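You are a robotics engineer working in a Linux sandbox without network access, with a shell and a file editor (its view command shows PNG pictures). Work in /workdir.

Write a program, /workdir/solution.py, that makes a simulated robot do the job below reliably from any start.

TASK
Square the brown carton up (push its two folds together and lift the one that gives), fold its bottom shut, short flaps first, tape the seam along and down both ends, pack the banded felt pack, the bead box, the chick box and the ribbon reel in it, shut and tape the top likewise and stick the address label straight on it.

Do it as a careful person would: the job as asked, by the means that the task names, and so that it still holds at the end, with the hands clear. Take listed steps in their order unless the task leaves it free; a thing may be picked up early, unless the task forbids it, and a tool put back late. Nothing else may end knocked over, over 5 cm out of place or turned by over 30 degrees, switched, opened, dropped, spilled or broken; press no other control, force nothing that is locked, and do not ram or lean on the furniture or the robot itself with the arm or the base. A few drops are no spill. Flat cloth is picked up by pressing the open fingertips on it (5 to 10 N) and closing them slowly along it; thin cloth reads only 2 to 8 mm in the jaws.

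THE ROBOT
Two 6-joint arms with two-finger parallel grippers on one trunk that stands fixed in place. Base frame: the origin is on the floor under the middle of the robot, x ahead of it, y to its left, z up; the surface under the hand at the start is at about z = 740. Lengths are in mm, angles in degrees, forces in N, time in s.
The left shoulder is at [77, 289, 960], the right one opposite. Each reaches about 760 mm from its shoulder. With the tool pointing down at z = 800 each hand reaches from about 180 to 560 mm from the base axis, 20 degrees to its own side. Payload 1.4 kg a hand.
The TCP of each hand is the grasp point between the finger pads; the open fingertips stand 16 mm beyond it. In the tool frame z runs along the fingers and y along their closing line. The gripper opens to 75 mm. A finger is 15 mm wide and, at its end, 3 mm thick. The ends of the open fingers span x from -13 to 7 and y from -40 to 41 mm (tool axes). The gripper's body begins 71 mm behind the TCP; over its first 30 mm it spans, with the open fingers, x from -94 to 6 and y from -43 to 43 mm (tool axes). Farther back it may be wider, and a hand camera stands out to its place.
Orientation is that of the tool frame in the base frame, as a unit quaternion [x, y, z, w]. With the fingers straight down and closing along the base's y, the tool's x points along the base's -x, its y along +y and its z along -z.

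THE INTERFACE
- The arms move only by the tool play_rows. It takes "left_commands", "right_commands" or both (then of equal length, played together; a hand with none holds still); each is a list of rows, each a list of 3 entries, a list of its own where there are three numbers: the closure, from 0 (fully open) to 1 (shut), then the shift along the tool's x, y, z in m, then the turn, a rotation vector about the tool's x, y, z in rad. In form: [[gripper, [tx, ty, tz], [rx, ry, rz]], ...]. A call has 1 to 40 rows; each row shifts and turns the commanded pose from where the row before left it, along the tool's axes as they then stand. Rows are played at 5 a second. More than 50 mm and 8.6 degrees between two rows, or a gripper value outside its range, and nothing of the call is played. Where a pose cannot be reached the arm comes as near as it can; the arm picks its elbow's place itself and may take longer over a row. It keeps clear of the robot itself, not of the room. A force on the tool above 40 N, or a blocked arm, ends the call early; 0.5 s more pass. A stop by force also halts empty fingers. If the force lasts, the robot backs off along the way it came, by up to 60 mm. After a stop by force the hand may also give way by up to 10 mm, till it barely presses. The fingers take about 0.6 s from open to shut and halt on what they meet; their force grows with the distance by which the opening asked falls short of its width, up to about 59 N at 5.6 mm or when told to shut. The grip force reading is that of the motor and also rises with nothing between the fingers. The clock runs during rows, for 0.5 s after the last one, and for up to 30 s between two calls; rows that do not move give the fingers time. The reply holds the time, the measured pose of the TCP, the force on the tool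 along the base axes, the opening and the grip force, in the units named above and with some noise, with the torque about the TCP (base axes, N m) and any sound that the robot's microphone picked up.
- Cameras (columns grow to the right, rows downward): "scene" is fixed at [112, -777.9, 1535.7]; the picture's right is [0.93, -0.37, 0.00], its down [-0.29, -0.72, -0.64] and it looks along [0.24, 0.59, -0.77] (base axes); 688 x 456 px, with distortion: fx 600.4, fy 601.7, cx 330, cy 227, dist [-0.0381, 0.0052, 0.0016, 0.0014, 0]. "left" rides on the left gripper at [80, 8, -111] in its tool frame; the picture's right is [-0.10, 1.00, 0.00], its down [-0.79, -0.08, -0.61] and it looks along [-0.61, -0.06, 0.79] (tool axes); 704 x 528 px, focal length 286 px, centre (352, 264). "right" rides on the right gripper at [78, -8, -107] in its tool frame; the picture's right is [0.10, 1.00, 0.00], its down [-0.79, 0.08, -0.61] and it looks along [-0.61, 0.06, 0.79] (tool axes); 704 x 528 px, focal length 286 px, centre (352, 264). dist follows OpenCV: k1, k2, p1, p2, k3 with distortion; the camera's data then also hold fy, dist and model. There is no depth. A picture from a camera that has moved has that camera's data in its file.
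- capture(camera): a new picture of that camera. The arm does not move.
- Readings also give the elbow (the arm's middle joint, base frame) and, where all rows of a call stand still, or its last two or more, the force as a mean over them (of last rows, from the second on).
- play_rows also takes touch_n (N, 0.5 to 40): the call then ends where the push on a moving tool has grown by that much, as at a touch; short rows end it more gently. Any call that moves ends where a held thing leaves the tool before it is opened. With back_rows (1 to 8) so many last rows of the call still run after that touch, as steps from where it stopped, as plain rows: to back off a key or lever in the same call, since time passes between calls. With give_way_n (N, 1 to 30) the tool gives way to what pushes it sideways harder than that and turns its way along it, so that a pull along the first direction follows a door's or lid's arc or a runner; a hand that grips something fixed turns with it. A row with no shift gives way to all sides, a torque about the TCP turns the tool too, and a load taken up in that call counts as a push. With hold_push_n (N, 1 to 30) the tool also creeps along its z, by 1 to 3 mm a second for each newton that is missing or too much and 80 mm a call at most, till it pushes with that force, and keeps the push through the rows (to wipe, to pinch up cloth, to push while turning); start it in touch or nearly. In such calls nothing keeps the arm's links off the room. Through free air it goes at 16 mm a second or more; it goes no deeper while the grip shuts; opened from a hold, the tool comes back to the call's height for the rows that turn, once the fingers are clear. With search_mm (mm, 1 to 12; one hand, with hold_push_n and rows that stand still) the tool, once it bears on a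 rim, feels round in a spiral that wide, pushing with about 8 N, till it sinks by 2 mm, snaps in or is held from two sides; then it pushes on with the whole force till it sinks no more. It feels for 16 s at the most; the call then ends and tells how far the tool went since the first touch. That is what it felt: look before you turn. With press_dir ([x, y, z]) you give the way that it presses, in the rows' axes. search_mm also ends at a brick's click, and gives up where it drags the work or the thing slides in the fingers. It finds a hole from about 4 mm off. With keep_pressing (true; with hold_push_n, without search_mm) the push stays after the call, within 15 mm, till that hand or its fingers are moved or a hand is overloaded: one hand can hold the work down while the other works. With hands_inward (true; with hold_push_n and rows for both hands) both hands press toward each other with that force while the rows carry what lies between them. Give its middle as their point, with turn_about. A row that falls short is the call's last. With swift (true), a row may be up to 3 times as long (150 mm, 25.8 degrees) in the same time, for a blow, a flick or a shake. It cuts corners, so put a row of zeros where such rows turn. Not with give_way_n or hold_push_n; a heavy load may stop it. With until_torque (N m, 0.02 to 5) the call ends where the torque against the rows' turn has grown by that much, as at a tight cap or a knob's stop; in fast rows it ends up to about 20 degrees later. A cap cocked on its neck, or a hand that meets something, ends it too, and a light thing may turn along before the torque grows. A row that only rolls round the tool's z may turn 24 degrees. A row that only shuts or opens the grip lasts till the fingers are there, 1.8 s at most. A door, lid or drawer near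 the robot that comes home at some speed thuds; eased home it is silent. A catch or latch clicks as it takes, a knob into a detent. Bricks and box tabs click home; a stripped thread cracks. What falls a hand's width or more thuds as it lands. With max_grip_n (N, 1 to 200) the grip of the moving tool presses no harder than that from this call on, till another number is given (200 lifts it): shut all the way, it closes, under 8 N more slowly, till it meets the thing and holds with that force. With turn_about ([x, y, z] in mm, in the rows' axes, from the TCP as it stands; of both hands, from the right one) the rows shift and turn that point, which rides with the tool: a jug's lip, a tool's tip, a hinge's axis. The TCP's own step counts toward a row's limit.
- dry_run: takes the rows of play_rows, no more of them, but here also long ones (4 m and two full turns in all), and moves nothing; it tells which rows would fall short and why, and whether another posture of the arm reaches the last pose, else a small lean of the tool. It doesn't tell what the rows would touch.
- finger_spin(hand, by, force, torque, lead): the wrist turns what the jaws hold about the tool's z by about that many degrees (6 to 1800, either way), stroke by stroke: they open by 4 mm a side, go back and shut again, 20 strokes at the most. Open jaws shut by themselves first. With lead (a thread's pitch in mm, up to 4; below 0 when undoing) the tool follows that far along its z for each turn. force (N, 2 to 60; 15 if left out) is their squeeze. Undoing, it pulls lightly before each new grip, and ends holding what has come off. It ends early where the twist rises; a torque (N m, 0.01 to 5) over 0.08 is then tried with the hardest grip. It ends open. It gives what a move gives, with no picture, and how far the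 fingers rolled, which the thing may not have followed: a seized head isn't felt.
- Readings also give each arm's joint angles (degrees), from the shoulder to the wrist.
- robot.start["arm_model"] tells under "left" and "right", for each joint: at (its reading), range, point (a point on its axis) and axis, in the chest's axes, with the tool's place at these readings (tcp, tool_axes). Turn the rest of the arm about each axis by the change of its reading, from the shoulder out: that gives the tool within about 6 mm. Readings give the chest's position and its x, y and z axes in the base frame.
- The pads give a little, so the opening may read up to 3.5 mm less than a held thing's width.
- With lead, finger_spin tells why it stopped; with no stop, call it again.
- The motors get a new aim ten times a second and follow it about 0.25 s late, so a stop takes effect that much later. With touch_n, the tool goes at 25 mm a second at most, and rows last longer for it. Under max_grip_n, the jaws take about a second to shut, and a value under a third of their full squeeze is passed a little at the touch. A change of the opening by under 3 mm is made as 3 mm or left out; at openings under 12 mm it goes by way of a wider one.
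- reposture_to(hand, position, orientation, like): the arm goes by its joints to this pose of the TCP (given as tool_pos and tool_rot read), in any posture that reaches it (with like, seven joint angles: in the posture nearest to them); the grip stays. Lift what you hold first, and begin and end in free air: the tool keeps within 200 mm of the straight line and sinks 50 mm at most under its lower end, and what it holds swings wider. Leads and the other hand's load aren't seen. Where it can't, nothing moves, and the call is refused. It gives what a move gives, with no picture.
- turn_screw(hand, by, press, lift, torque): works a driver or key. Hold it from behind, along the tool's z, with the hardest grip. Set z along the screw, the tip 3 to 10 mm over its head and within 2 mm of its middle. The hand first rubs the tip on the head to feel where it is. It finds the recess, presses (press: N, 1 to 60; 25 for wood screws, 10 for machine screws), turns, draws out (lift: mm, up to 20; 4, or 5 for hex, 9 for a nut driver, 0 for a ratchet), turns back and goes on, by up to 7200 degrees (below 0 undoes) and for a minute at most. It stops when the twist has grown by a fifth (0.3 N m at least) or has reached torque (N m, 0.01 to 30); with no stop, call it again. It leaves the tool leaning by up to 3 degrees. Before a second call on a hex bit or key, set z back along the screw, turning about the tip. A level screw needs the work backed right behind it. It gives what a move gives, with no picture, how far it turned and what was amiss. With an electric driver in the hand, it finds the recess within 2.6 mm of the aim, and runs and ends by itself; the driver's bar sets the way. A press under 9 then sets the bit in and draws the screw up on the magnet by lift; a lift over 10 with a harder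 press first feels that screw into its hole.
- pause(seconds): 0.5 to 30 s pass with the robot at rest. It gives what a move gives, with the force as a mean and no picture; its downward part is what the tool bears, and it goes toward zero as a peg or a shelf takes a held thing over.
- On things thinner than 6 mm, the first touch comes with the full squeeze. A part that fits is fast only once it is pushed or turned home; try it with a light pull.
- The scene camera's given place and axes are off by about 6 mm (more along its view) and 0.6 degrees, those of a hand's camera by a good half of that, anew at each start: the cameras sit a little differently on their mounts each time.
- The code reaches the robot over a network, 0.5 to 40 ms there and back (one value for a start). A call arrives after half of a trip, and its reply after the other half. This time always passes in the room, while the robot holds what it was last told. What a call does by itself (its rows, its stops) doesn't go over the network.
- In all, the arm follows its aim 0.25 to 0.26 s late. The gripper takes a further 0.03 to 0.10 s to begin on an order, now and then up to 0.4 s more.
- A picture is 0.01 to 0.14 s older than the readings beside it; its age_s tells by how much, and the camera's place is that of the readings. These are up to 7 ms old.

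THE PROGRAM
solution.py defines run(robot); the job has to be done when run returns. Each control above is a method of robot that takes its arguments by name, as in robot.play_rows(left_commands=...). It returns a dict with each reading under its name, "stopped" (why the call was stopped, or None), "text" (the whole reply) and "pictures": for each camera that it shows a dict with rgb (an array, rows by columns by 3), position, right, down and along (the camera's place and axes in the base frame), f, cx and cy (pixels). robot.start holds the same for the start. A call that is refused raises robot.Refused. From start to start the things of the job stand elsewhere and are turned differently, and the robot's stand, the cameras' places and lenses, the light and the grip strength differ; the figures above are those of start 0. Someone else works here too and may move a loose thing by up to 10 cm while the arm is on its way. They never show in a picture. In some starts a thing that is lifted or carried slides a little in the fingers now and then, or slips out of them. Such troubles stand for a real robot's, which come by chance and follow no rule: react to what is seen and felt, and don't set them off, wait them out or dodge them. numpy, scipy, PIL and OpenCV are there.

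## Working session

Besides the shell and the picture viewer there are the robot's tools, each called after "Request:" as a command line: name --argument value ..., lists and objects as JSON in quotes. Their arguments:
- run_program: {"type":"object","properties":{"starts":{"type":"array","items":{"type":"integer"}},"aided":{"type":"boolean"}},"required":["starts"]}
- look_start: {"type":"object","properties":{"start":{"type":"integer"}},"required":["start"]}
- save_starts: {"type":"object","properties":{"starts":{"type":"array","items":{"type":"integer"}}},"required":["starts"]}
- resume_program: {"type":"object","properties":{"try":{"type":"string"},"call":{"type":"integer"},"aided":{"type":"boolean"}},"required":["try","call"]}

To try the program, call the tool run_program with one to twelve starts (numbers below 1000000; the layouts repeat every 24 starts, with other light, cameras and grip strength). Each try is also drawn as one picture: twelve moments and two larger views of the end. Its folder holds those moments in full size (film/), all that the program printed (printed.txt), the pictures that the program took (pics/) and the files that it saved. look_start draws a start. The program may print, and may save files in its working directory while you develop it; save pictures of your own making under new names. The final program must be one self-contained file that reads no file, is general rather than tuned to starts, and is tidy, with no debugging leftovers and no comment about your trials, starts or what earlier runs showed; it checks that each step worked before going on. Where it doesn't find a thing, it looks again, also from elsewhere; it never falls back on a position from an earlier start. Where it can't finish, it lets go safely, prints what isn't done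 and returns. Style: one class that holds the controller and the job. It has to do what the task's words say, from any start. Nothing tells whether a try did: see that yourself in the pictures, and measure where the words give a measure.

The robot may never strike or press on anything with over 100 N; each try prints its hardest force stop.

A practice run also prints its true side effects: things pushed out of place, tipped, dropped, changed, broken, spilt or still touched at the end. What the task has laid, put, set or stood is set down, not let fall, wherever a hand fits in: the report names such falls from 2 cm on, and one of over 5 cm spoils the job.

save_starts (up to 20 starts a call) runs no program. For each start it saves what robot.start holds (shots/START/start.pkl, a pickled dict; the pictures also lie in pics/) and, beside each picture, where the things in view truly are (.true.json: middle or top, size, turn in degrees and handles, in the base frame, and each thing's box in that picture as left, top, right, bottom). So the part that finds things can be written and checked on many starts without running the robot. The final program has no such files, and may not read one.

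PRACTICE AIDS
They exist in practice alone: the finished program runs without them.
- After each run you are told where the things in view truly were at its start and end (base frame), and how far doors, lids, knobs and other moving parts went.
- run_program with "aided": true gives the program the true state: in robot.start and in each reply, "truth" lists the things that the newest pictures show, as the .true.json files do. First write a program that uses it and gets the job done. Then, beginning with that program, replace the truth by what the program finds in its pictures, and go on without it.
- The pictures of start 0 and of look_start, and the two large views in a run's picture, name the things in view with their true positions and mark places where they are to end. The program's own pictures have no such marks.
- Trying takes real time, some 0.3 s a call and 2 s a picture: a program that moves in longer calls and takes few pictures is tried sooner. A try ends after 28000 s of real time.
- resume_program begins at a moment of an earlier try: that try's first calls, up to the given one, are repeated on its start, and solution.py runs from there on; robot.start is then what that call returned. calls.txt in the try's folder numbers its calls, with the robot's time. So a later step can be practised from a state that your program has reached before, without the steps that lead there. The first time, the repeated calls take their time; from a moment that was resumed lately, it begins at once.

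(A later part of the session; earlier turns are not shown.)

```bash
cd /workdir; ls; wc -l src/*.py dev.py x3.py
```

```text
__pycache__
c0.txt
c1.txt
cal1.py
cal2.py
cal3.py
cal4.py
core.py
dev.py
exp.py
fake.py
fk.sh
fr.py
geo.py
kin.py
last.sh
lay.py
lib.py
ortho.py
pics
runs
s_tape.py
shots
solution.py
src
st
start0
tile.py
v
x.py
x2.py
x3.py
x4.py
  176 src/10_geometry.py
  115 src/20_carton.py
   39 src/25_gun.py
   16 src/27_goods.py
  298 src/30_control.py
   55 src/40_square.py
   92 src/50_turn.py
   50 src/60_fold.py
  156 src/70_tape.py
   64 src/80_pack.py
  118 dev.py
   65 x3.py
 1244 total
```

```bash
cd /workdir; cat src/10_geometry.py src/20_carton.py src/25_gun.py src/27_goods.py
```

```text
"""Square up a flat carton, tape its bottom, pack it, tape its top and label it.

Lengths are in mm, angles in degrees and forces in N, all in the base frame.
"""
import re
from contextlib import suppress

import cv2
import numpy as np
from scipy.optimize import least_squares
from scipy.spatial.transform import Rotation

X, Y, Z = np.eye(3)
TABLE = 740.0
SIDE = {"left": 1, "right": -1}
OTHER = {"left": "right", "right": "left"}

# The arms: link lengths, joint ranges and joint stiffness (N m per rad).
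UPPER_ARM, FOREARM, ELBOW_BEND, WRIST = 264.0, 252.2, 13.76, 73.9
WRIST_TO_TCP = np.array([44.0, 0.0, 166.4])
LOWEST = np.array([-148.0, -88.0, 31.0, -88.0, 2.0, -118.0])
HIGHEST = np.array([173.0, 118.0, 175.0, 88.0, 178.0, 118.0])
STIFFNESS = np.array([80.0, 80.0, 80.0, 10.0, 10.0, 10.0])
PARKED = np.array([-20.0, -10.0, 100.0, 60.0, 90.0, 0.0])
STROKE = 75.0
ARMS_APART = 30.0

# The hand as balls: a finger in rows of (z, x from, x to, radius), the rest as (x, y, z, radius).
FINGER_ROWS = ((14, -6, 5, 2), (4, -17, 3, 3.5), (-8, -27, 2, 5), (-22, -38, 0, 7), (-37, -56, -3, 10),
               (-56, -81, -6, 13.5))
HAND_BALLS = ([(x, y, -90, 22) for x in (-74, -44, -14) for y in (-25, 25)]
              + [(-44, 0, z, 33) for z in (-120, -145, -166)]
              + [(x, 0, -119, 10) for x in (5, 25, 45, 62)] + [(88, 0, -119, 24)])

# The carton: half the distances between its creases, its card and its flaps.
HALF_LENGTH, HALF_WIDTH, HALF_HEIGHT, SHORT_CREASE = 110.0, 75.0, 48.0, 44.9
CARD, FLAP = 3.5, 76.0


class Trouble(Exception):
    """A step of the job can't be done."""


def vec(*values):
    return np.array(values, float)


def unit(v):
    v = np.asarray(v, float)
    return v / np.linalg.norm(v, axis=-1, keepdims=True)


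def sin(deg):
    return np.sin(np.radians(deg))


def cos(deg):
    return np.cos(np.radians(deg))


def arctan(y, x):
    return np.degrees(np.arctan2(y, x))


def times(amount, direction):
    """Amounts of any shape, each along a direction."""
    return np.asarray(amount, float)[..., None] * direction


def apply(matrix, v):
    return (matrix @ np.asarray(v, float)[..., None])[..., 0]


def turn(axis, deg):
    """Rotation matrices about an axis; both arguments broadcast."""
    cross = np.cross(np.eye(3), unit(axis)[..., None, :])
    deg = np.asarray(deg, float)[..., None, None]
    return np.eye(3) + sin(deg) * cross + (1 - cos(deg)) * (cross @ cross)


def frame(z, x):
    """Axes, as columns, with the given z and an x as near as may be to the given one."""
    z, x = np.broadcast_arrays(unit(z), np.asarray(x, float))
    x = unit(x - z * (x * z).sum(-1, keepdims=True))
    return np.stack([x, np.cross(z, x), z], -1)


def heading(deg):
    return times(cos(deg), X) + times(sin(deg), Y)


def angle_between(a, b):
    return np.degrees(np.arccos(np.clip(((a * b).sum((-1, -2)) - 1) / 2, -1, 1)))


def combinations(*choices):
    """Every combination of the choices."""
    return [a.ravel() for a in np.meshgrid(*[np.asarray(c, float) for c in choices], indexing="ij")]


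def blend(knots, at):
    """Rows on the polygon through the knots, at fractional knot numbers."""
    knots = np.asarray(knots, float)
    low = np.clip(np.floor(at).astype(int), 0, max(len(knots) - 2, 0))
    share = (at - low).reshape(-1, *[1] * (knots.ndim - 1))
    return knots[low] * (1 - share) + knots[np.minimum(low + 1, len(knots) - 1)] * share


def forward(hand, q):
    """The TCP, the tool's axes, the arm's joints and the wrist link's axes, as the motors reckon them."""
    side = SIDE[hand]
    q = np.moveaxis(np.asarray(q, float), -1, 0)
    swing = turn(Z, -side * q[0])
    points = [vec(60, 300 * side, 960) + 20 * swing[..., 0]]
    for length, lean in ((UPPER_ARM, q[1]), (FOREARM, q[1] + q[2] - ELBOW_BEND), (WRIST, q[1] + q[2] + q[3])):
        points.append(points[-1] + length * (times(sin(lean), swing[..., 0]) + times(cos(lean), Z)))
    link = swing @ turn(Y, q[1] + q[2] + q[3])
    axes = link @ turn(X, side * (90 - q[4])) @ turn(Z, -side * q[5])
    return points[-1] + axes @ WRIST_TO_TCP, axes, points, link


def inverse(hand, position, axes):
    """The joint angles for a pose of the TCP; out of reach, the elbow is straight."""
    side = SIDE[hand]
    wrist = position - axes @ WRIST_TO_TCP - vec(60, 300 * side, 960)
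    swing = arctan(wrist[..., 1], wrist[..., 0])
    local = turn(Z, -swing) @ axes
    pitch = (arctan(local[..., 0, 2], local[..., 2, 2]) + 60) % 360 - 60
    yaw = np.degrees(np.arcsin(np.clip(-local[..., 1, 2], -1, 1)))
    rest = turn(X, -yaw) @ turn(Y, -pitch) @ local
    out = np.hypot(wrist[..., 0], wrist[..., 1]) - 20 - WRIST * sin(pitch)
    up = wrist[..., 2] - WRIST * cos(pitch)
    span = np.hypot(out, up)
    bend = np.degrees(np.arccos(np.clip((span ** 2 - UPPER_ARM ** 2 - FOREARM ** 2) / (2 * UPPER_ARM * FOREARM), -1, 1)))
    lean = arctan(out, up) - arctan(FOREARM * sin(bend), UPPER_ARM + FOREARM * cos(bend))
    q = [-side * swing, lean, bend + ELBOW_BEND, pitch - lean - bend - ELBOW_BEND, 90 - side * yaw,
         -side * arctan(rest[..., 1, 0], rest[..., 0, 0])]
    return np.stack(q, -1)


def margin(q):
    """How far the joints are from the ends of their ranges."""
    return np.minimum(q - LOWEST, HIGHEST - q).min(-1)


def attitudes(step=13, most=105):
    """Tool axes spread evenly over all that point down or lean by up to the given angle."""
    ways = [times(sin(tilt), heading(np.linspace(0, 360, 1 + int(360 * sin(tilt) / step), endpoint=False))) - cos(tilt) * Z
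            for tilt in np.arange(0, most, step)]
    upright = frame(np.vstack(ways), vec(0.01, 0.003, 1))
    return (upright[:, None] @ turn(Z, np.arange(0, 360, 15))).reshape(-1, 3, 3)


def hand_balls(opening):
    """Balls (x, y, z, radius) that fill the hand, in tool axes."""
    fingers = [(x, side * (opening / 2 + r), z, r) for z, first, last, r in FINGER_ROWS for side in (1, -1)
               for x in np.linspace(first, last, 2 + int((last - first) / (1.5 * r + 9)))]
    return np.array(fingers + HAND_BALLS, float)


def block_gaps(centres, blocks):
    """The distance of each point from the nearest block; a block is (centre, axes, half size)."""
    middle, axes, half = (np.array(part, np.float32) for part in zip(*blocks))
    columns = axes.transpose(1, 2, 0).reshape(3, -1)
    local = centres.astype(np.float32) @ columns - np.einsum("mi,mij->jm", middle, axes).ravel()
    beyond = np.abs(local).reshape(*local.shape[:-1], 3, len(half)) - half.T
    outside = np.sqrt((np.maximum(beyond, 0) ** 2).sum(-2))
    return (outside + np.minimum(beyond.max(-2), 0)).min(-1)


def ball_gaps(balls, others):
    """The least distance between two sets of balls, each (centres, radii)."""
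    (a, radii), (b, other_radii) = balls, others
    squares = (a * a).sum(-1)[..., :, None] + (b * b).sum(-1)[..., None, :] - 2 * a @ np.swapaxes(b, -1, -2)
    return (np.sqrt(np.maximum(squares, 0)) - radii[:, None] - other_radii).min((-1, -2))



TIP = vec(-0.5, 0, 16)
ATTITUDES = attitudes()
OUTSIDE = vec(HALF_LENGTH + CARD, HALF_WIDTH + CARD, HALF_HEIGHT)
GAUGE_LEAN = 24.0
GAUGE = {hand: fold / sin(GAUGE_LEAN) - 6 for hand, fold in (("left", 4.0), ("right", 9.2))}
GAUGE_TIP = {hand: vec(-3, -SIDE[hand] * (GAUGE[hand] / 2 + 3), 16) for hand in SIDE}
CROSSWISE = OUTSIDE[[1, 0, 2]]
FLAPS = {"right": (0, 1), "left": (0, -1), "far": (1, 1), "near": (1, -1)}


def upright(centre, axes):
    """The pose of a standing carton, with z up and x along its seam to the right."""
    return centre, frame(Z, axes[:, 0] * -np.sign(axes[1, 0]))


def crease(box, name):
    """The middle of an upper flap's crease, the way out of its wall and its half length."""
    (centre, axes), (axis, sign) = box, FLAPS[name]
    out = sign * axes[:, axis]
    return (centre + out * (OUTSIDE[axis] - CARD / 2) + Z * (SHORT_CREASE, HALF_HEIGHT)[axis], out,
            (HALF_WIDTH, HALF_LENGTH)[axis])


def on_flap(box, name, deg, radius, along=0.0, off=CARD / 2):
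    """A point on the outside of an upper flap that is folded in by an angle, and the flap's normal."""
    middle, out, _ = crease(box, name)
    normal = cos(deg) * out + sin(deg) * Z
    return middle + radius * (cos(deg) * Z - sin(deg) * out) + off * normal + along * np.cross(Z, out), normal


def open_carton(box, folds):
    """Blocks for the walls of a standing carton and for those upper flaps whose angles are given."""
    blocks = []
    for name in FLAPS:
        middle, out, half = crease(box, name)
        blocks.append((vec(*middle[:2], (middle[2] + TABLE) / 2), frame(Z, out), vec(CARD / 2, half, (middle[2] - TABLE) / 2)))
        if name in folds:
            point, normal = on_flap(box, name, folds[name], FLAP / 2, off=0)
            blocks.append((point, frame(unit(point - middle), normal), vec(CARD / 2, half, FLAP / 2)))
    return blocks


def whole_carton(box, ends, size=OUTSIDE):
    """One block round a carton whose flaps stand out by so much at its two ends."""
    (centre, axes), (below, above) = box, ends
    return centre + axes[:, 2] * (above - below) / 2, axes, size + Z * (above + below) / 2


def tube(box, hinge, ends, size):
    """Blocks for a carton whose flaps stand out at its ends, without the flap at the hinge."""
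    (centre, axes), out = box, -(HALF_HEIGHT + FLAP / 2) * Z
    flaps = [(out + side * (size[0] - CARD / 2) * X, vec(CARD / 2, size[1], FLAP / 2)) for side in (1, -1)]
    flaps += [(out - hinge[1] * Y, vec(size[0], CARD / 2, FLAP / 2))]
    return [(centre + axes @ middle, axes, half) for middle, half in flaps] + [whole_carton(box, (0, ends[1]), size)]


def lowest_point(block):
    return block[0][2] - np.abs(block[1][2]) @ block[2]


def press_knot(point, normal, force, blocks, axes=ATTITUDES):
    """A knot at which the shut fingertips push on a face; they hold best with their ends or narrow sides."""
    local = apply(np.swapaxes(axes, -1, -2), normal)
    dislike = (1 + local[..., 2]) / 2 + 4 * np.maximum(np.abs(local[..., 1]) - 0.3, 0)
    return dict(place=point + times(np.abs(local) @ vec(7.5, 3, 0), normal), axes=axes, force=-force * normal,
                blocks=blocks, dislike=np.where(local[..., 2] > 0.15, np.inf, dislike))


def hook_knot(box, name, deg, radius, force, blocks, opening, along=0.0, rise=0.0):
    """A knot at which the jaws straddle a flap's edge and the outer finger's pad pushes the flap."""
    point, normal = on_flap(box, name, deg, radius, along)
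    out = crease(box, name)[1]
    tilt, lean, swivel, side = combinations(range(-40, 51, 8), range(-60, 61, 10), (-20, -10, 0, 10, 20), (1, -1))
    across = np.cross(Z, out)
    fingers = times(cos(lean), -times(cos(tilt), Z) - times(sin(tilt), out)) + times(sin(lean), across)
    axes = frame(fingers, times(side, across)) @ turn(Z, swivel)
    inward = axes[:, :, 1] * -np.sign(axes[:, :, 1] @ out)[:, None]
    local = apply(np.swapaxes(axes, 1, 2), normal)
    place = point + rise * Z + inward * opening / 2 + times(7.5 * np.abs(local[:, 0]), normal)
    slant = tilt + max(deg, 0)
    dislike = (swivel / 20) ** 2 + (lean / 60) ** 2 + (np.maximum(slant - 100, 0) / 25) ** 2
    return dict(place=place, axes=axes, force=-force * normal, blocks=blocks,
                dislike=np.where((slant >= 0) & (slant < 145), dislike, np.inf))


def fold_knot(box, name, deg, radius, force, blocks):
    """A knot at which the shut fingertips push a flap from above, where the arm is stiffest."""
    axes = ATTITUDES[ATTITUDES[:, 2, 2] < -cos(55)]
    knot = press_knot(*on_flap(box, name, deg, radius), force, blocks, axes)
    return {**knot, "dislike": 5 * (1 + axes[:, 2, 2])}


def pinch_knot(box, name, inward, depth, force, blocks):
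    """A knot at which the jaws straddle an end wall and its folded flap, off the middle, where the hand has room."""
    middle, out, _ = crease(box, name)
    tilts = (0,) if depth >= 0 else (-16, -8, 0, 8, 16)
    tilt, lean, side, along = combinations(tilts, (-16, -8, 0, 8, 16), (1, -1), (5, 15, 25, 35))
    across = times(side, np.cross(Z, out))
    fingers = times(sin(lean), across) + times(sin(tilt), out) - times(cos(lean) * cos(tilt), Z)
    return dict(place=middle - inward * out - depth * Z + times(along, across), force=-force * Z, blocks=blocks,
                axes=frame(fingers, across), dislike=(np.abs(lean) + np.abs(tilt)) / 20)


def standing(place, azimuth, height):
    """The pose of a carton that stands with its z down and its x to the right at this azimuth."""
    along = -heading(azimuth)
    return vec(*place, TABLE + height), np.column_stack([along, np.cross(-Z, along), -Z])


def lying(place, azimuth, size=OUTSIDE):
    """The pose of a carton on its side, with its z away from the robot."""
    along = -heading(azimuth)
    return vec(*place, TABLE + size[1]), np.column_stack([along, -Z, np.cross(Z, along)])


# The tape gun, in axes that start at its roller: x to its nose, y to the side of its roll, z up as it lies.
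ROLLER, GUN_HEIGHT, GUN_WEIGHT = 12.0, 29.0, 3.3
ROLL, GUN_MASS = vec(-102, 58, 0), vec(-120, 60, -10)
GUN_BALLS = np.array([(0, 0, z, ROLLER) for z in (-14, 0, 14)]
                     + [(ROLL[0] + 39 * cos(a), ROLL[1] + 39 * sin(a), z, 14) for a in range(0, 360, 30) for z in (-12, 12)]
                     + [(x, 32, 0, 16) for x in (-175, -210, -245, -280)]
                     + [(x, y, -26, 3) for x, y in ((-25, 0), (-55, 3), (-90, 5), (-125, 12), (-160, 15), (-25, 25), (-160, 70))])
TAPING_GRIP = vec(-178, 32, -7), frame(vec(sin(15), 0, -cos(15)), X)
TURNING_GRIP = vec(-235, 32, -2), frame(vec(sin(10), 0, -cos(10)), -X)


def gun_blocks(gun):
    origin, axes = gun
    return {"gun head": (origin + axes @ vec(-75, 49, 0), axes, vec(88, 62, GUN_HEIGHT)),
            "gun handle": (origin + axes @ vec(-228, 32, 0), axes, vec(68, 10, 16))}


def swung(gun, deg):
    """The pose of the lying gun after a turn about its roll."""
    origin, axes = gun
    pivot = origin + axes @ ROLL
    return pivot + apply(turn(Z, deg), origin - pivot), turn(Z, deg) @ axes


def rolling(tilt):
    """The axes of the gun as it rolls along x; at no tilt its nose points down."""
    nose, side = vec(sin(tilt), 0, -cos(tilt)), vec(-cos(tilt), 0, -sin(tilt))
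    return np.column_stack([nose, side, np.cross(nose, side)])


def hold_knot(box, height, force, blocks):
    """A knot at which the open fingertips press both long flaps down."""
    centre, axes = box
    tilt, side, swivel = combinations(range(-50, 51, 10), (1, -1), (-20, 0, 20))
    tool = turn(Z, swivel) @ frame(times(sin(tilt), axes[:, 0]) - times(cos(tilt), Z), times(side, axes[:, 0]))
    return dict(place=centre + times(HALF_HEIGHT + CARD / 2 + height + 7.5 * np.abs(tool[:, 2, 0]), Z), axes=tool,
                force=-force * Z, blocks=blocks, dislike=(tilt / 40) ** 2 + (swivel / 20) ** 2)


# The goods: half their sizes, and for each its side of the carton, how far out it lies and what it lies on.
GOODS = {"felt pack": vec(55.5, 26.5, 13), "bead box": vec(35, 22.5, 14), "chick box": vec(42.5, 20, 17.5),
         "ribbon reel": vec(27, 27, 12)}
STOWAGE = {"felt pack": (1, 31, None), "bead box": (1, 35, "felt pack"), "chick box": (-1, 37, None),
           "ribbon reel": (-1, 33, "chick box")}
FLOOR = 7.0
DOWN = frame(-Z, X)


def filled(half):
    """Balls (x, y, z, radius) that fill a flat block."""
    reach = half[:2] - half[2]
    x, y = combinations(np.linspace(-reach[0], reach[0], 4), (-reach[1], reach[1]))
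    return np.column_stack([x, y, 0 * x, 0 * x + half[2]])
```

```bash
cd /workdir; cat src/30_control.py
```

```text
class Packer:
    """The controller of both arms, and the job."""

    def __init__(self, robot):
        self.robot = robot
        self.reading = robot.start
        self.random = np.random.default_rng(0)
        self.joint_error = {hand: np.zeros(6) for hand in SIDE}
        self.base_error = {hand: np.zeros(3) for hand in SIDE}
        self.mount_error = {hand: np.zeros(6) for hand in SIDE}
        self.aim = {hand: self.angles(hand) for hand in SIDE}
        self.sag = {hand: np.zeros(6) for hand in SIDE}
        self.opening = {hand: STROKE for hand in SIDE}
        self.holding = {hand: False for hand in SIDE}
        self.load = {hand: np.zeros((0, 4)) for hand in SIDE}
        self.gun_in_hand = None
        self.blocks = {"table": (vec(500, 0, TABLE - 100), np.eye(3), vec(900, 1200, 100)),
                       "stand": (vec(-20, 0, 600), np.eye(3), vec(150, 400, 295))}

    # ------------------------------------------------------------------ kinematics

    def angles(self, hand):
        """The arm's joint angles as they read now."""
        axes = Rotation.from_quat(self.reading[hand + "_tool_rot"]).as_matrix()
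        fine = inverse(hand, np.array(self.reading[hand + "_tool_pos"], float), axes)
        coarse = np.delete(np.array(self.reading[hand + "_joint angles"], float), 2)
        return fine if np.abs(fine - coarse).max() < 1 else coarse

    def pose(self, hand, q=None, point=(0, 0, 0)):
        """Where a point of the tool truly is, and the tool's axes, at these joint readings or now."""
        q = self.angles(hand) if q is None else q
        position, axes = forward(hand, q + self.joint_error[hand])[:2]
        return position + self.base_error[hand] + apply(axes, point), axes

    def solve(self, hand, place, axes, point=(0, 0, 0)):
        """Joint readings that bring a point of the tool to a place."""
        position = place - apply(axes, point) - self.base_error[hand]
        return inverse(hand, position, np.broadcast_to(axes, position.shape + (3,))) - self.joint_error[hand]

    def jacobian(self, hand, q, point):
        """The point's motion (m) for a radian of each joint, one joint a row."""
        position, axes, (shoulder, elbow, wrist, neck), link = forward(hand, q + self.joint_error[hand])
        place, side, across = position + apply(axes, point), SIDE[hand], link[..., 1]
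        joints = ((-side * Z, vec(60, 300 * side, 0)), (across, shoulder), (across, elbow), (across, wrist),
                  (-side * link[..., 0], neck), (-side * axes[..., 2], neck))
        return np.stack([np.cross(axis, place - origin) for axis, origin in joints], -2) / 1000

    def loaded(self, hand, q, force, point):
        """The aim at which the soft arm stands at q while the point pushes with the force."""
        return q + np.degrees(apply(self.jacobian(hand, q, point), force) / STIFFNESS)

    def push(self, hand, point):
        """The force with which a point of the tool pushes, from how far the joints have given way."""
        q = self.angles(hand)
        weight = 1 / vec(6, 6, 6, 1, 1, 1)
        torque = STIFFNESS * np.radians(self.aim[hand] - self.sag[hand] - q)
        return np.linalg.lstsq(weight[:, None] * self.jacobian(hand, q, point), weight * torque, rcond=None)[0]

    # ------------------------------------------------------------------ planning

    def balls(self, hand, q, opening=None):
        """Centres and radii of the balls that fill the hand, its load and the arm."""
        position, axes, (shoulder, elbow, wrist, neck), link = forward(hand, q + self.joint_error[hand])
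        local = np.vstack([hand_balls(self.opening[hand] if opening is None else opening), self.load[hand]])
        arm = [neck + link @ vec(-60, 0, 0), neck + link @ vec(-55, 0, -45), wrist]
        arm += [wrist + (elbow - wrist) * share for share in (0.2, 0.4, 0.6, 0.8, 1)]
        arm += [elbow + (shoulder - elbow) * share for share in (0.25, 0.5)]
        centres = np.concatenate([position[..., None, :] + local[:, :3] @ np.swapaxes(axes, -1, -2),
                                  np.stack(arm, -2)], -2)
        return centres + self.base_error[hand], np.r_[local[:, 3], 42, 32, 42, [38] * 5, 40, 40]

    def clearance(self, hand, q, blocks, opening=None, touching=False):
        """The least gap to the blocks; if the fingertips touch, a smaller gap counts as much near them."""
        centres, radii = self.balls(hand, q, opening)
        gaps = block_gaps(centres, blocks) - radii
        if touching:
            behind = 16 - hand_balls(0)[:, 2]
            fingers = gaps[..., :len(behind)]
            fingers[...] = np.where(behind < 5, 25, fingers * np.maximum(50 / behind, 1))
        return gaps.min(-1)

    def arms_gap(self, hand, q, other_q, opening=None, other_opening=None):
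        return ball_gaps(self.balls(hand, q, opening), self.balls(OTHER[hand], other_q, other_opening))

    def surroundings(self, *without):
        return [block for name, block in self.blocks.items() if not name.startswith(without)]

    def forget(self, *names):
        self.blocks = {name: block for name, block in self.blocks.items() if not name.startswith(names)}

    def plan(self, hand, knots, point, opening, beside=None, rigid=False, touching=False):
        """The best way through knots, each of which offers many poses for a point of the tool.

        A knot is a dict of place, axes, blocks and, if need be, force and dislike. A rigid way takes the same one
        of the poses at every knot. The other arm stands at beside, or goes through it knot by knot.
        """
        found = []
        for knot in knots:
            q = self.solve(hand, knot["place"], knot["axes"], point).reshape(-1, 6)
            room = np.minimum(margin(q), margin(self.loaded(hand, q, knot.get("force", 0 * Z), point)))
            found.append((q, np.where(room > 1.5, np.maximum(14 - room, 0) ** 2 / 25 + knot.get("dislike", 0), np.inf)))
        able = np.isfinite(sum(cost for _, cost in found)) if rigid else True
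        total, trail = None, []
        for number, (knot, (q, cost)) in enumerate(zip(knots, found)):
            index = np.flatnonzero(able & np.isfinite(cost))
            gap = self.clearance(hand, q[index], knot["blocks"], opening, touching)
            index, cost = index[gap > 0], (cost[index] + np.maximum(22 - gap, 0) ** 3 / 700)[gap > 0]
            if beside is not None:
                other = beside["q"][number] if isinstance(beside, dict) else beside
                gap = self.arms_gap(hand, q[index], other, opening, beside["opening"] if isinstance(beside, dict) else None)
                index, cost = index[gap > ARMS_APART], (cost + np.maximum(55 - gap, 0) ** 2 / 150)[gap > ARMS_APART]
            if not len(index):
                return None
            before = np.zeros(len(index), int)
            if total is not None:
                last, last_q = trail[-1][:2]
                a, b = q[index], last_q
                step = ((a * a).sum(1)[:, None] + (b * b).sum(1) - 2 * a @ b.T) / 300
                step = np.where(index[:, None] == last, step, np.inf if rigid else step + step ** 2 / 8 + 0.3) + total
                before, cost = step.argmin(1), cost + step.min(1)
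            total = cost
            trail.append((index, q[index], before))
            if rigid:
                able = np.isin(np.arange(len(q)), index)
        choice, indices, way = total.argmin(), [], []
        for index, q, before in trail[::-1]:
            indices, way, choice = [index[choice]] + indices, [q[choice]] + way, before[choice]
        force = np.array([knot.get("force", 0 * Z) for knot in knots])
        return dict(q=np.array(way), aims=self.loaded(hand, np.array(way), force, point), index=indices[0],
                    cost=total.min(), opening=opening)

    def plan_one(self, hand, what, knots, point, opening, **manner):
        way = self.plan(hand, knots, point, opening, self.angles(OTHER[hand]), **manner)
        if way is None:
            raise Trouble(f"the {hand} hand finds no way to {what}")
        return way

    def plan_both(self, what, tasks):
        """Ways for both hands that keep clear of each other; a task holds the arguments of plan."""
        pairs = []
        for hand in SIDE:
            first = self.plan(hand, **tasks[hand])
            second = first and self.plan(OTHER[hand], beside=first, **tasks[OTHER[hand]])
            if second:
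                pairs.append({hand: first, OTHER[hand]: second})
        if not pairs:
            raise Trouble(f"the hands find no way to {what}")
        return min(pairs, key=lambda pair: sum(way["cost"] for way in pair.values()))

    def route(self, hand, goal, other_q, blocks, opening):
        """Knots of a way through free air from where the arm is to the goal, or None."""
        other = self.balls(OTHER[hand], other_q)

        def gaps(q):
            balls = self.balls(hand, q, opening)
            return np.minimum((block_gaps(balls[0], blocks) - balls[1]).min(-1), ball_gaps(balls, other) - ARMS_APART + 15)

        def way_out(q):
            position, axes = self.pose(hand, q)
            ends = self.solve(hand, position + 55 * np.vstack([-axes[:, 2], Z, unit(self.random.normal(size=(60, 3)))]), axes)
            room = np.minimum(gaps(q + (ends - q) * vec(0.15, 0.3, 0.5, 1)[:, None, None]), 40).sum(0)
            return ends[np.argmax(np.where(margin(ends) > min(3, margin(q)), room, -np.inf))] if gaps(q) < 28 else q

        def rate(vias):
            knots = np.concatenate([np.broadcast_to(first, (len(vias), 1, 6)), vias, np.broadcast_to(last, (len(vias), 1, 6))], 1)
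            legs = np.diff(knots, axis=1)
            gap = gaps(knots[:, :-1, None] + legs[:, :, None] * np.linspace(0, 1, 10, endpoint=False)[:, None])
            length = np.linalg.norm(legs * vec(2, 2, 1.5, 1, 1, 0.7), axis=-1)
            crowding = (np.maximum(35 - gap, 0) ** 2).mean(2) * (length + 3) / 150
            return (length + crowding).sum(1) + 30 * np.maximum(least + 8 - gap.min((1, 2)), 0)

        start = self.angles(hand)
        if gaps(blend([start, goal], np.linspace(0, 1, 60))).min() > min(28, gaps(np.array([start, goal])).min() - 1):
            return np.array([goal])
        first, last = way_out(start), way_out(goal)
        least = min(10, gaps(np.array([first, last])).min() - 8)
        for attempt in range(6):
            vias = blend([first, last], vec(0.25, 0.5, 0.75))
            for spread in (22 + 8 * attempt, 20, 14, 14, 9, 9, 6, 6, 4):
                noise = self.random.normal(size=(32, 3, 6)) * 0.6 + self.random.normal(size=(32, 1, 6)) * 0.8
                noise *= self.random.random((32, 3, 1)) * (self.random.random((32, 1, 6)) < 0.7)
                trials = np.clip(np.vstack([[vias], vias + spread * noise]), LOWEST + 5, HIGHEST - 5)
                vias = trials[rate(trials).argmin()]
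            knots = np.vstack([first, vias, last])
            if gaps(blend(knots, np.linspace(0, 4, 150))).min() > least:
                return np.vstack([knots, goal])
        return None

    # ------------------------------------------------------------------ moving

    def call(self, name, **arguments):
        reply = getattr(self.robot, name)(**arguments)
        self.reading = {**self.reading, "heard": None, **reply}
        return reply

    def play(self, ways, openings=None, mm=10.0, deg=3.0, **manner):
        """Take the arms' aims through knots, knot by knot together; tells whether they got through."""
        for hand in ways:
            self.opening[hand] = (openings or {}).get(hand, self.opening[hand])
        knots = {hand: np.vstack([self.aim[hand], way]) for hand, way in ways.items()}
        count = max(len(way) for way in knots.values()) - 1
        fine = np.linspace(0, count, 24 * count + 1)
        effort = np.full(len(fine) - 1, 1e-4)
        for hand, way in knots.items():
            q = blend(way, fine * (len(way) - 1) / count)
            position, axes = forward(hand, q)[:2]
            effort = np.max([effort, np.linalg.norm(np.diff(position, axis=0), axis=1) / mm,
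                             angle_between(axes[1:], axes[:-1]) / deg, np.abs(np.diff(q, axis=0)).max(1) / 10], 0)
        effort = np.r_[0, np.cumsum(effort)]
        steps = np.interp(np.linspace(0, effort[-1], int(np.ceil(effort[-1])) + 1), effort, fine)
        first = 0
        while first < len(steps) - 1:
            commands, ends = {}, {}
            for hand, way in knots.items():
                q = np.vstack([self.aim[hand], blend(way, steps[first + 1:first + 41] * (len(way) - 1) / count)])
                commands[hand + "_commands"], ends[hand] = self.rows(hand, q), q[-1]
            reading = self.call("play_rows", **commands, **manner)
            if not reading["stopped"] and not any("out of reach" in key for key in reading):
                self.aim.update(ends)
                first += 40
                continue
            self.aim.update({hand: self.angles(hand) for hand in ways})
            if "left the tool" not in (reading["stopped"] or "") or any(self.holding[hand] for hand in ways):
                return False
            first += int(re.search(r"row (\d+)", reading["stopped"]).group(1)) - 1
        return True

    def rows(self, hand, q):
        """Rows of play_rows that lead through these joint angles."""
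        position, axes = forward(hand, q)[:2]
        back = np.swapaxes(axes[:-1], 1, 2)
        shifts = apply(back, np.diff(position, axis=0)) / 1000
        turns = Rotation.from_matrix(back @ axes[1:]).as_rotvec()
        closure = float(1 - self.opening[hand] / STROKE)
        return [[closure, s.tolist(), t.tolist()] for s, t in zip(shifts, turns)]

    def jaws(self, hand, opening, **manner):
        """Open or shut the jaws and tell how wide they stand."""
        self.opening[hand] = opening
        row = [float(1 - opening / STROKE), [0, 0, 0], [0, 0, 0]]
        return self.call("play_rows", **{hand + "_commands": [row] * 2}, **manner)[hand + "_grip_width"]

    def travel(self, goals, openings=None, blocks=None, mm=40.0, deg=7.5):
        """Take one arm or both through free air to new joint angles."""
        blocks = blocks or self.surroundings()
        openings = {hand: (openings or {}).get(hand, self.opening[hand]) for hand in goals}
        widest = {hand: max(openings[hand], self.opening[hand]) for hand in goals}
        for order in (list(goals), list(goals)[::-1])[:len(goals)]:
            places, ways = {hand: self.angles(hand) for hand in SIDE}, {}
            for hand in order:
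                ways[hand] = self.route(hand, goals[hand], places[OTHER[hand]], blocks, widest[hand])
                places[hand] = goals[hand]
            if all(way is not None for way in ways.values()):
                break
        else:
            raise Trouble("there is no free way for the arms")
        moves = [{hand: way} for hand, way in ways.items()]
        if len(ways) == 2:
            both = [blend(np.vstack([self.aim[hand], ways[hand]]), np.linspace(0, len(ways[hand]), 40)) for hand in SIDE]
            if self.arms_gap("left", *both, widest["left"], widest["right"]).min() > ARMS_APART:
                moves = [ways]
        for move in moves:
            if not self.play(move, openings, mm, deg):
                raise Trouble("an arm was stopped on its way")

    def park(self, *hands):
        self.travel({hand: PARKED for hand in hands})

    def arrive(self, ways, blocks=None):
        """Travel to the first knots of planned ways and learn how far the arms sag there."""
        self.travel({hand: way["q"][0] + self.sag[hand] for hand, way in ways.items()},
                    {hand: way["opening"] for hand, way in ways.items()}, blocks)
        for hand in ways:
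            self.sag[hand] += 0.7 * (self.aim[hand] - self.angles(hand) - self.sag[hand])

    def settle(self, hand, q, mm=12.0, deg=4.0):
        """Go to joint angles and make up once for how far the arm falls short of them."""
        for _ in range(2):
            self.play({hand: [q + self.sag[hand]]}, mm=mm, deg=deg)
            self.sag[hand] = self.sag[hand] + 0.8 * (q - self.angles(hand))

    def follow(self, ways, knots, mm=8.0, deg=3.0, trim=None, opening=None):
        """Go through some knots of planned ways, with their forces."""
        aims = {hand: np.clip(way["aims"][list(knots)] + self.sag[hand] + (trim or {}).get(hand, 0), LOWEST + 0.3, HIGHEST - 0.3)
                for hand, way in ways.items()}
        if not self.play(aims, None if opening is None else dict.fromkeys(ways, opening), mm, deg):
            raise Trouble("an arm was stopped at its work")

    def track(self, ways, knots, trim=None, gain=0.8, most=14.0, **manner):
        """Follow planned ways knot by knot, making up for forces that differ from the planned ones."""
        trim = trim or {hand: np.zeros(6) for hand in ways}
        for number in knots:
            self.follow(ways, [number], trim=trim, **manner)
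            for hand, way in ways.items():
                if np.linalg.norm(self.push(hand, TIP)) < most:
                    trim[hand] = trim[hand] + gain * (way["q"][number] - self.angles(hand))
        return trim
```

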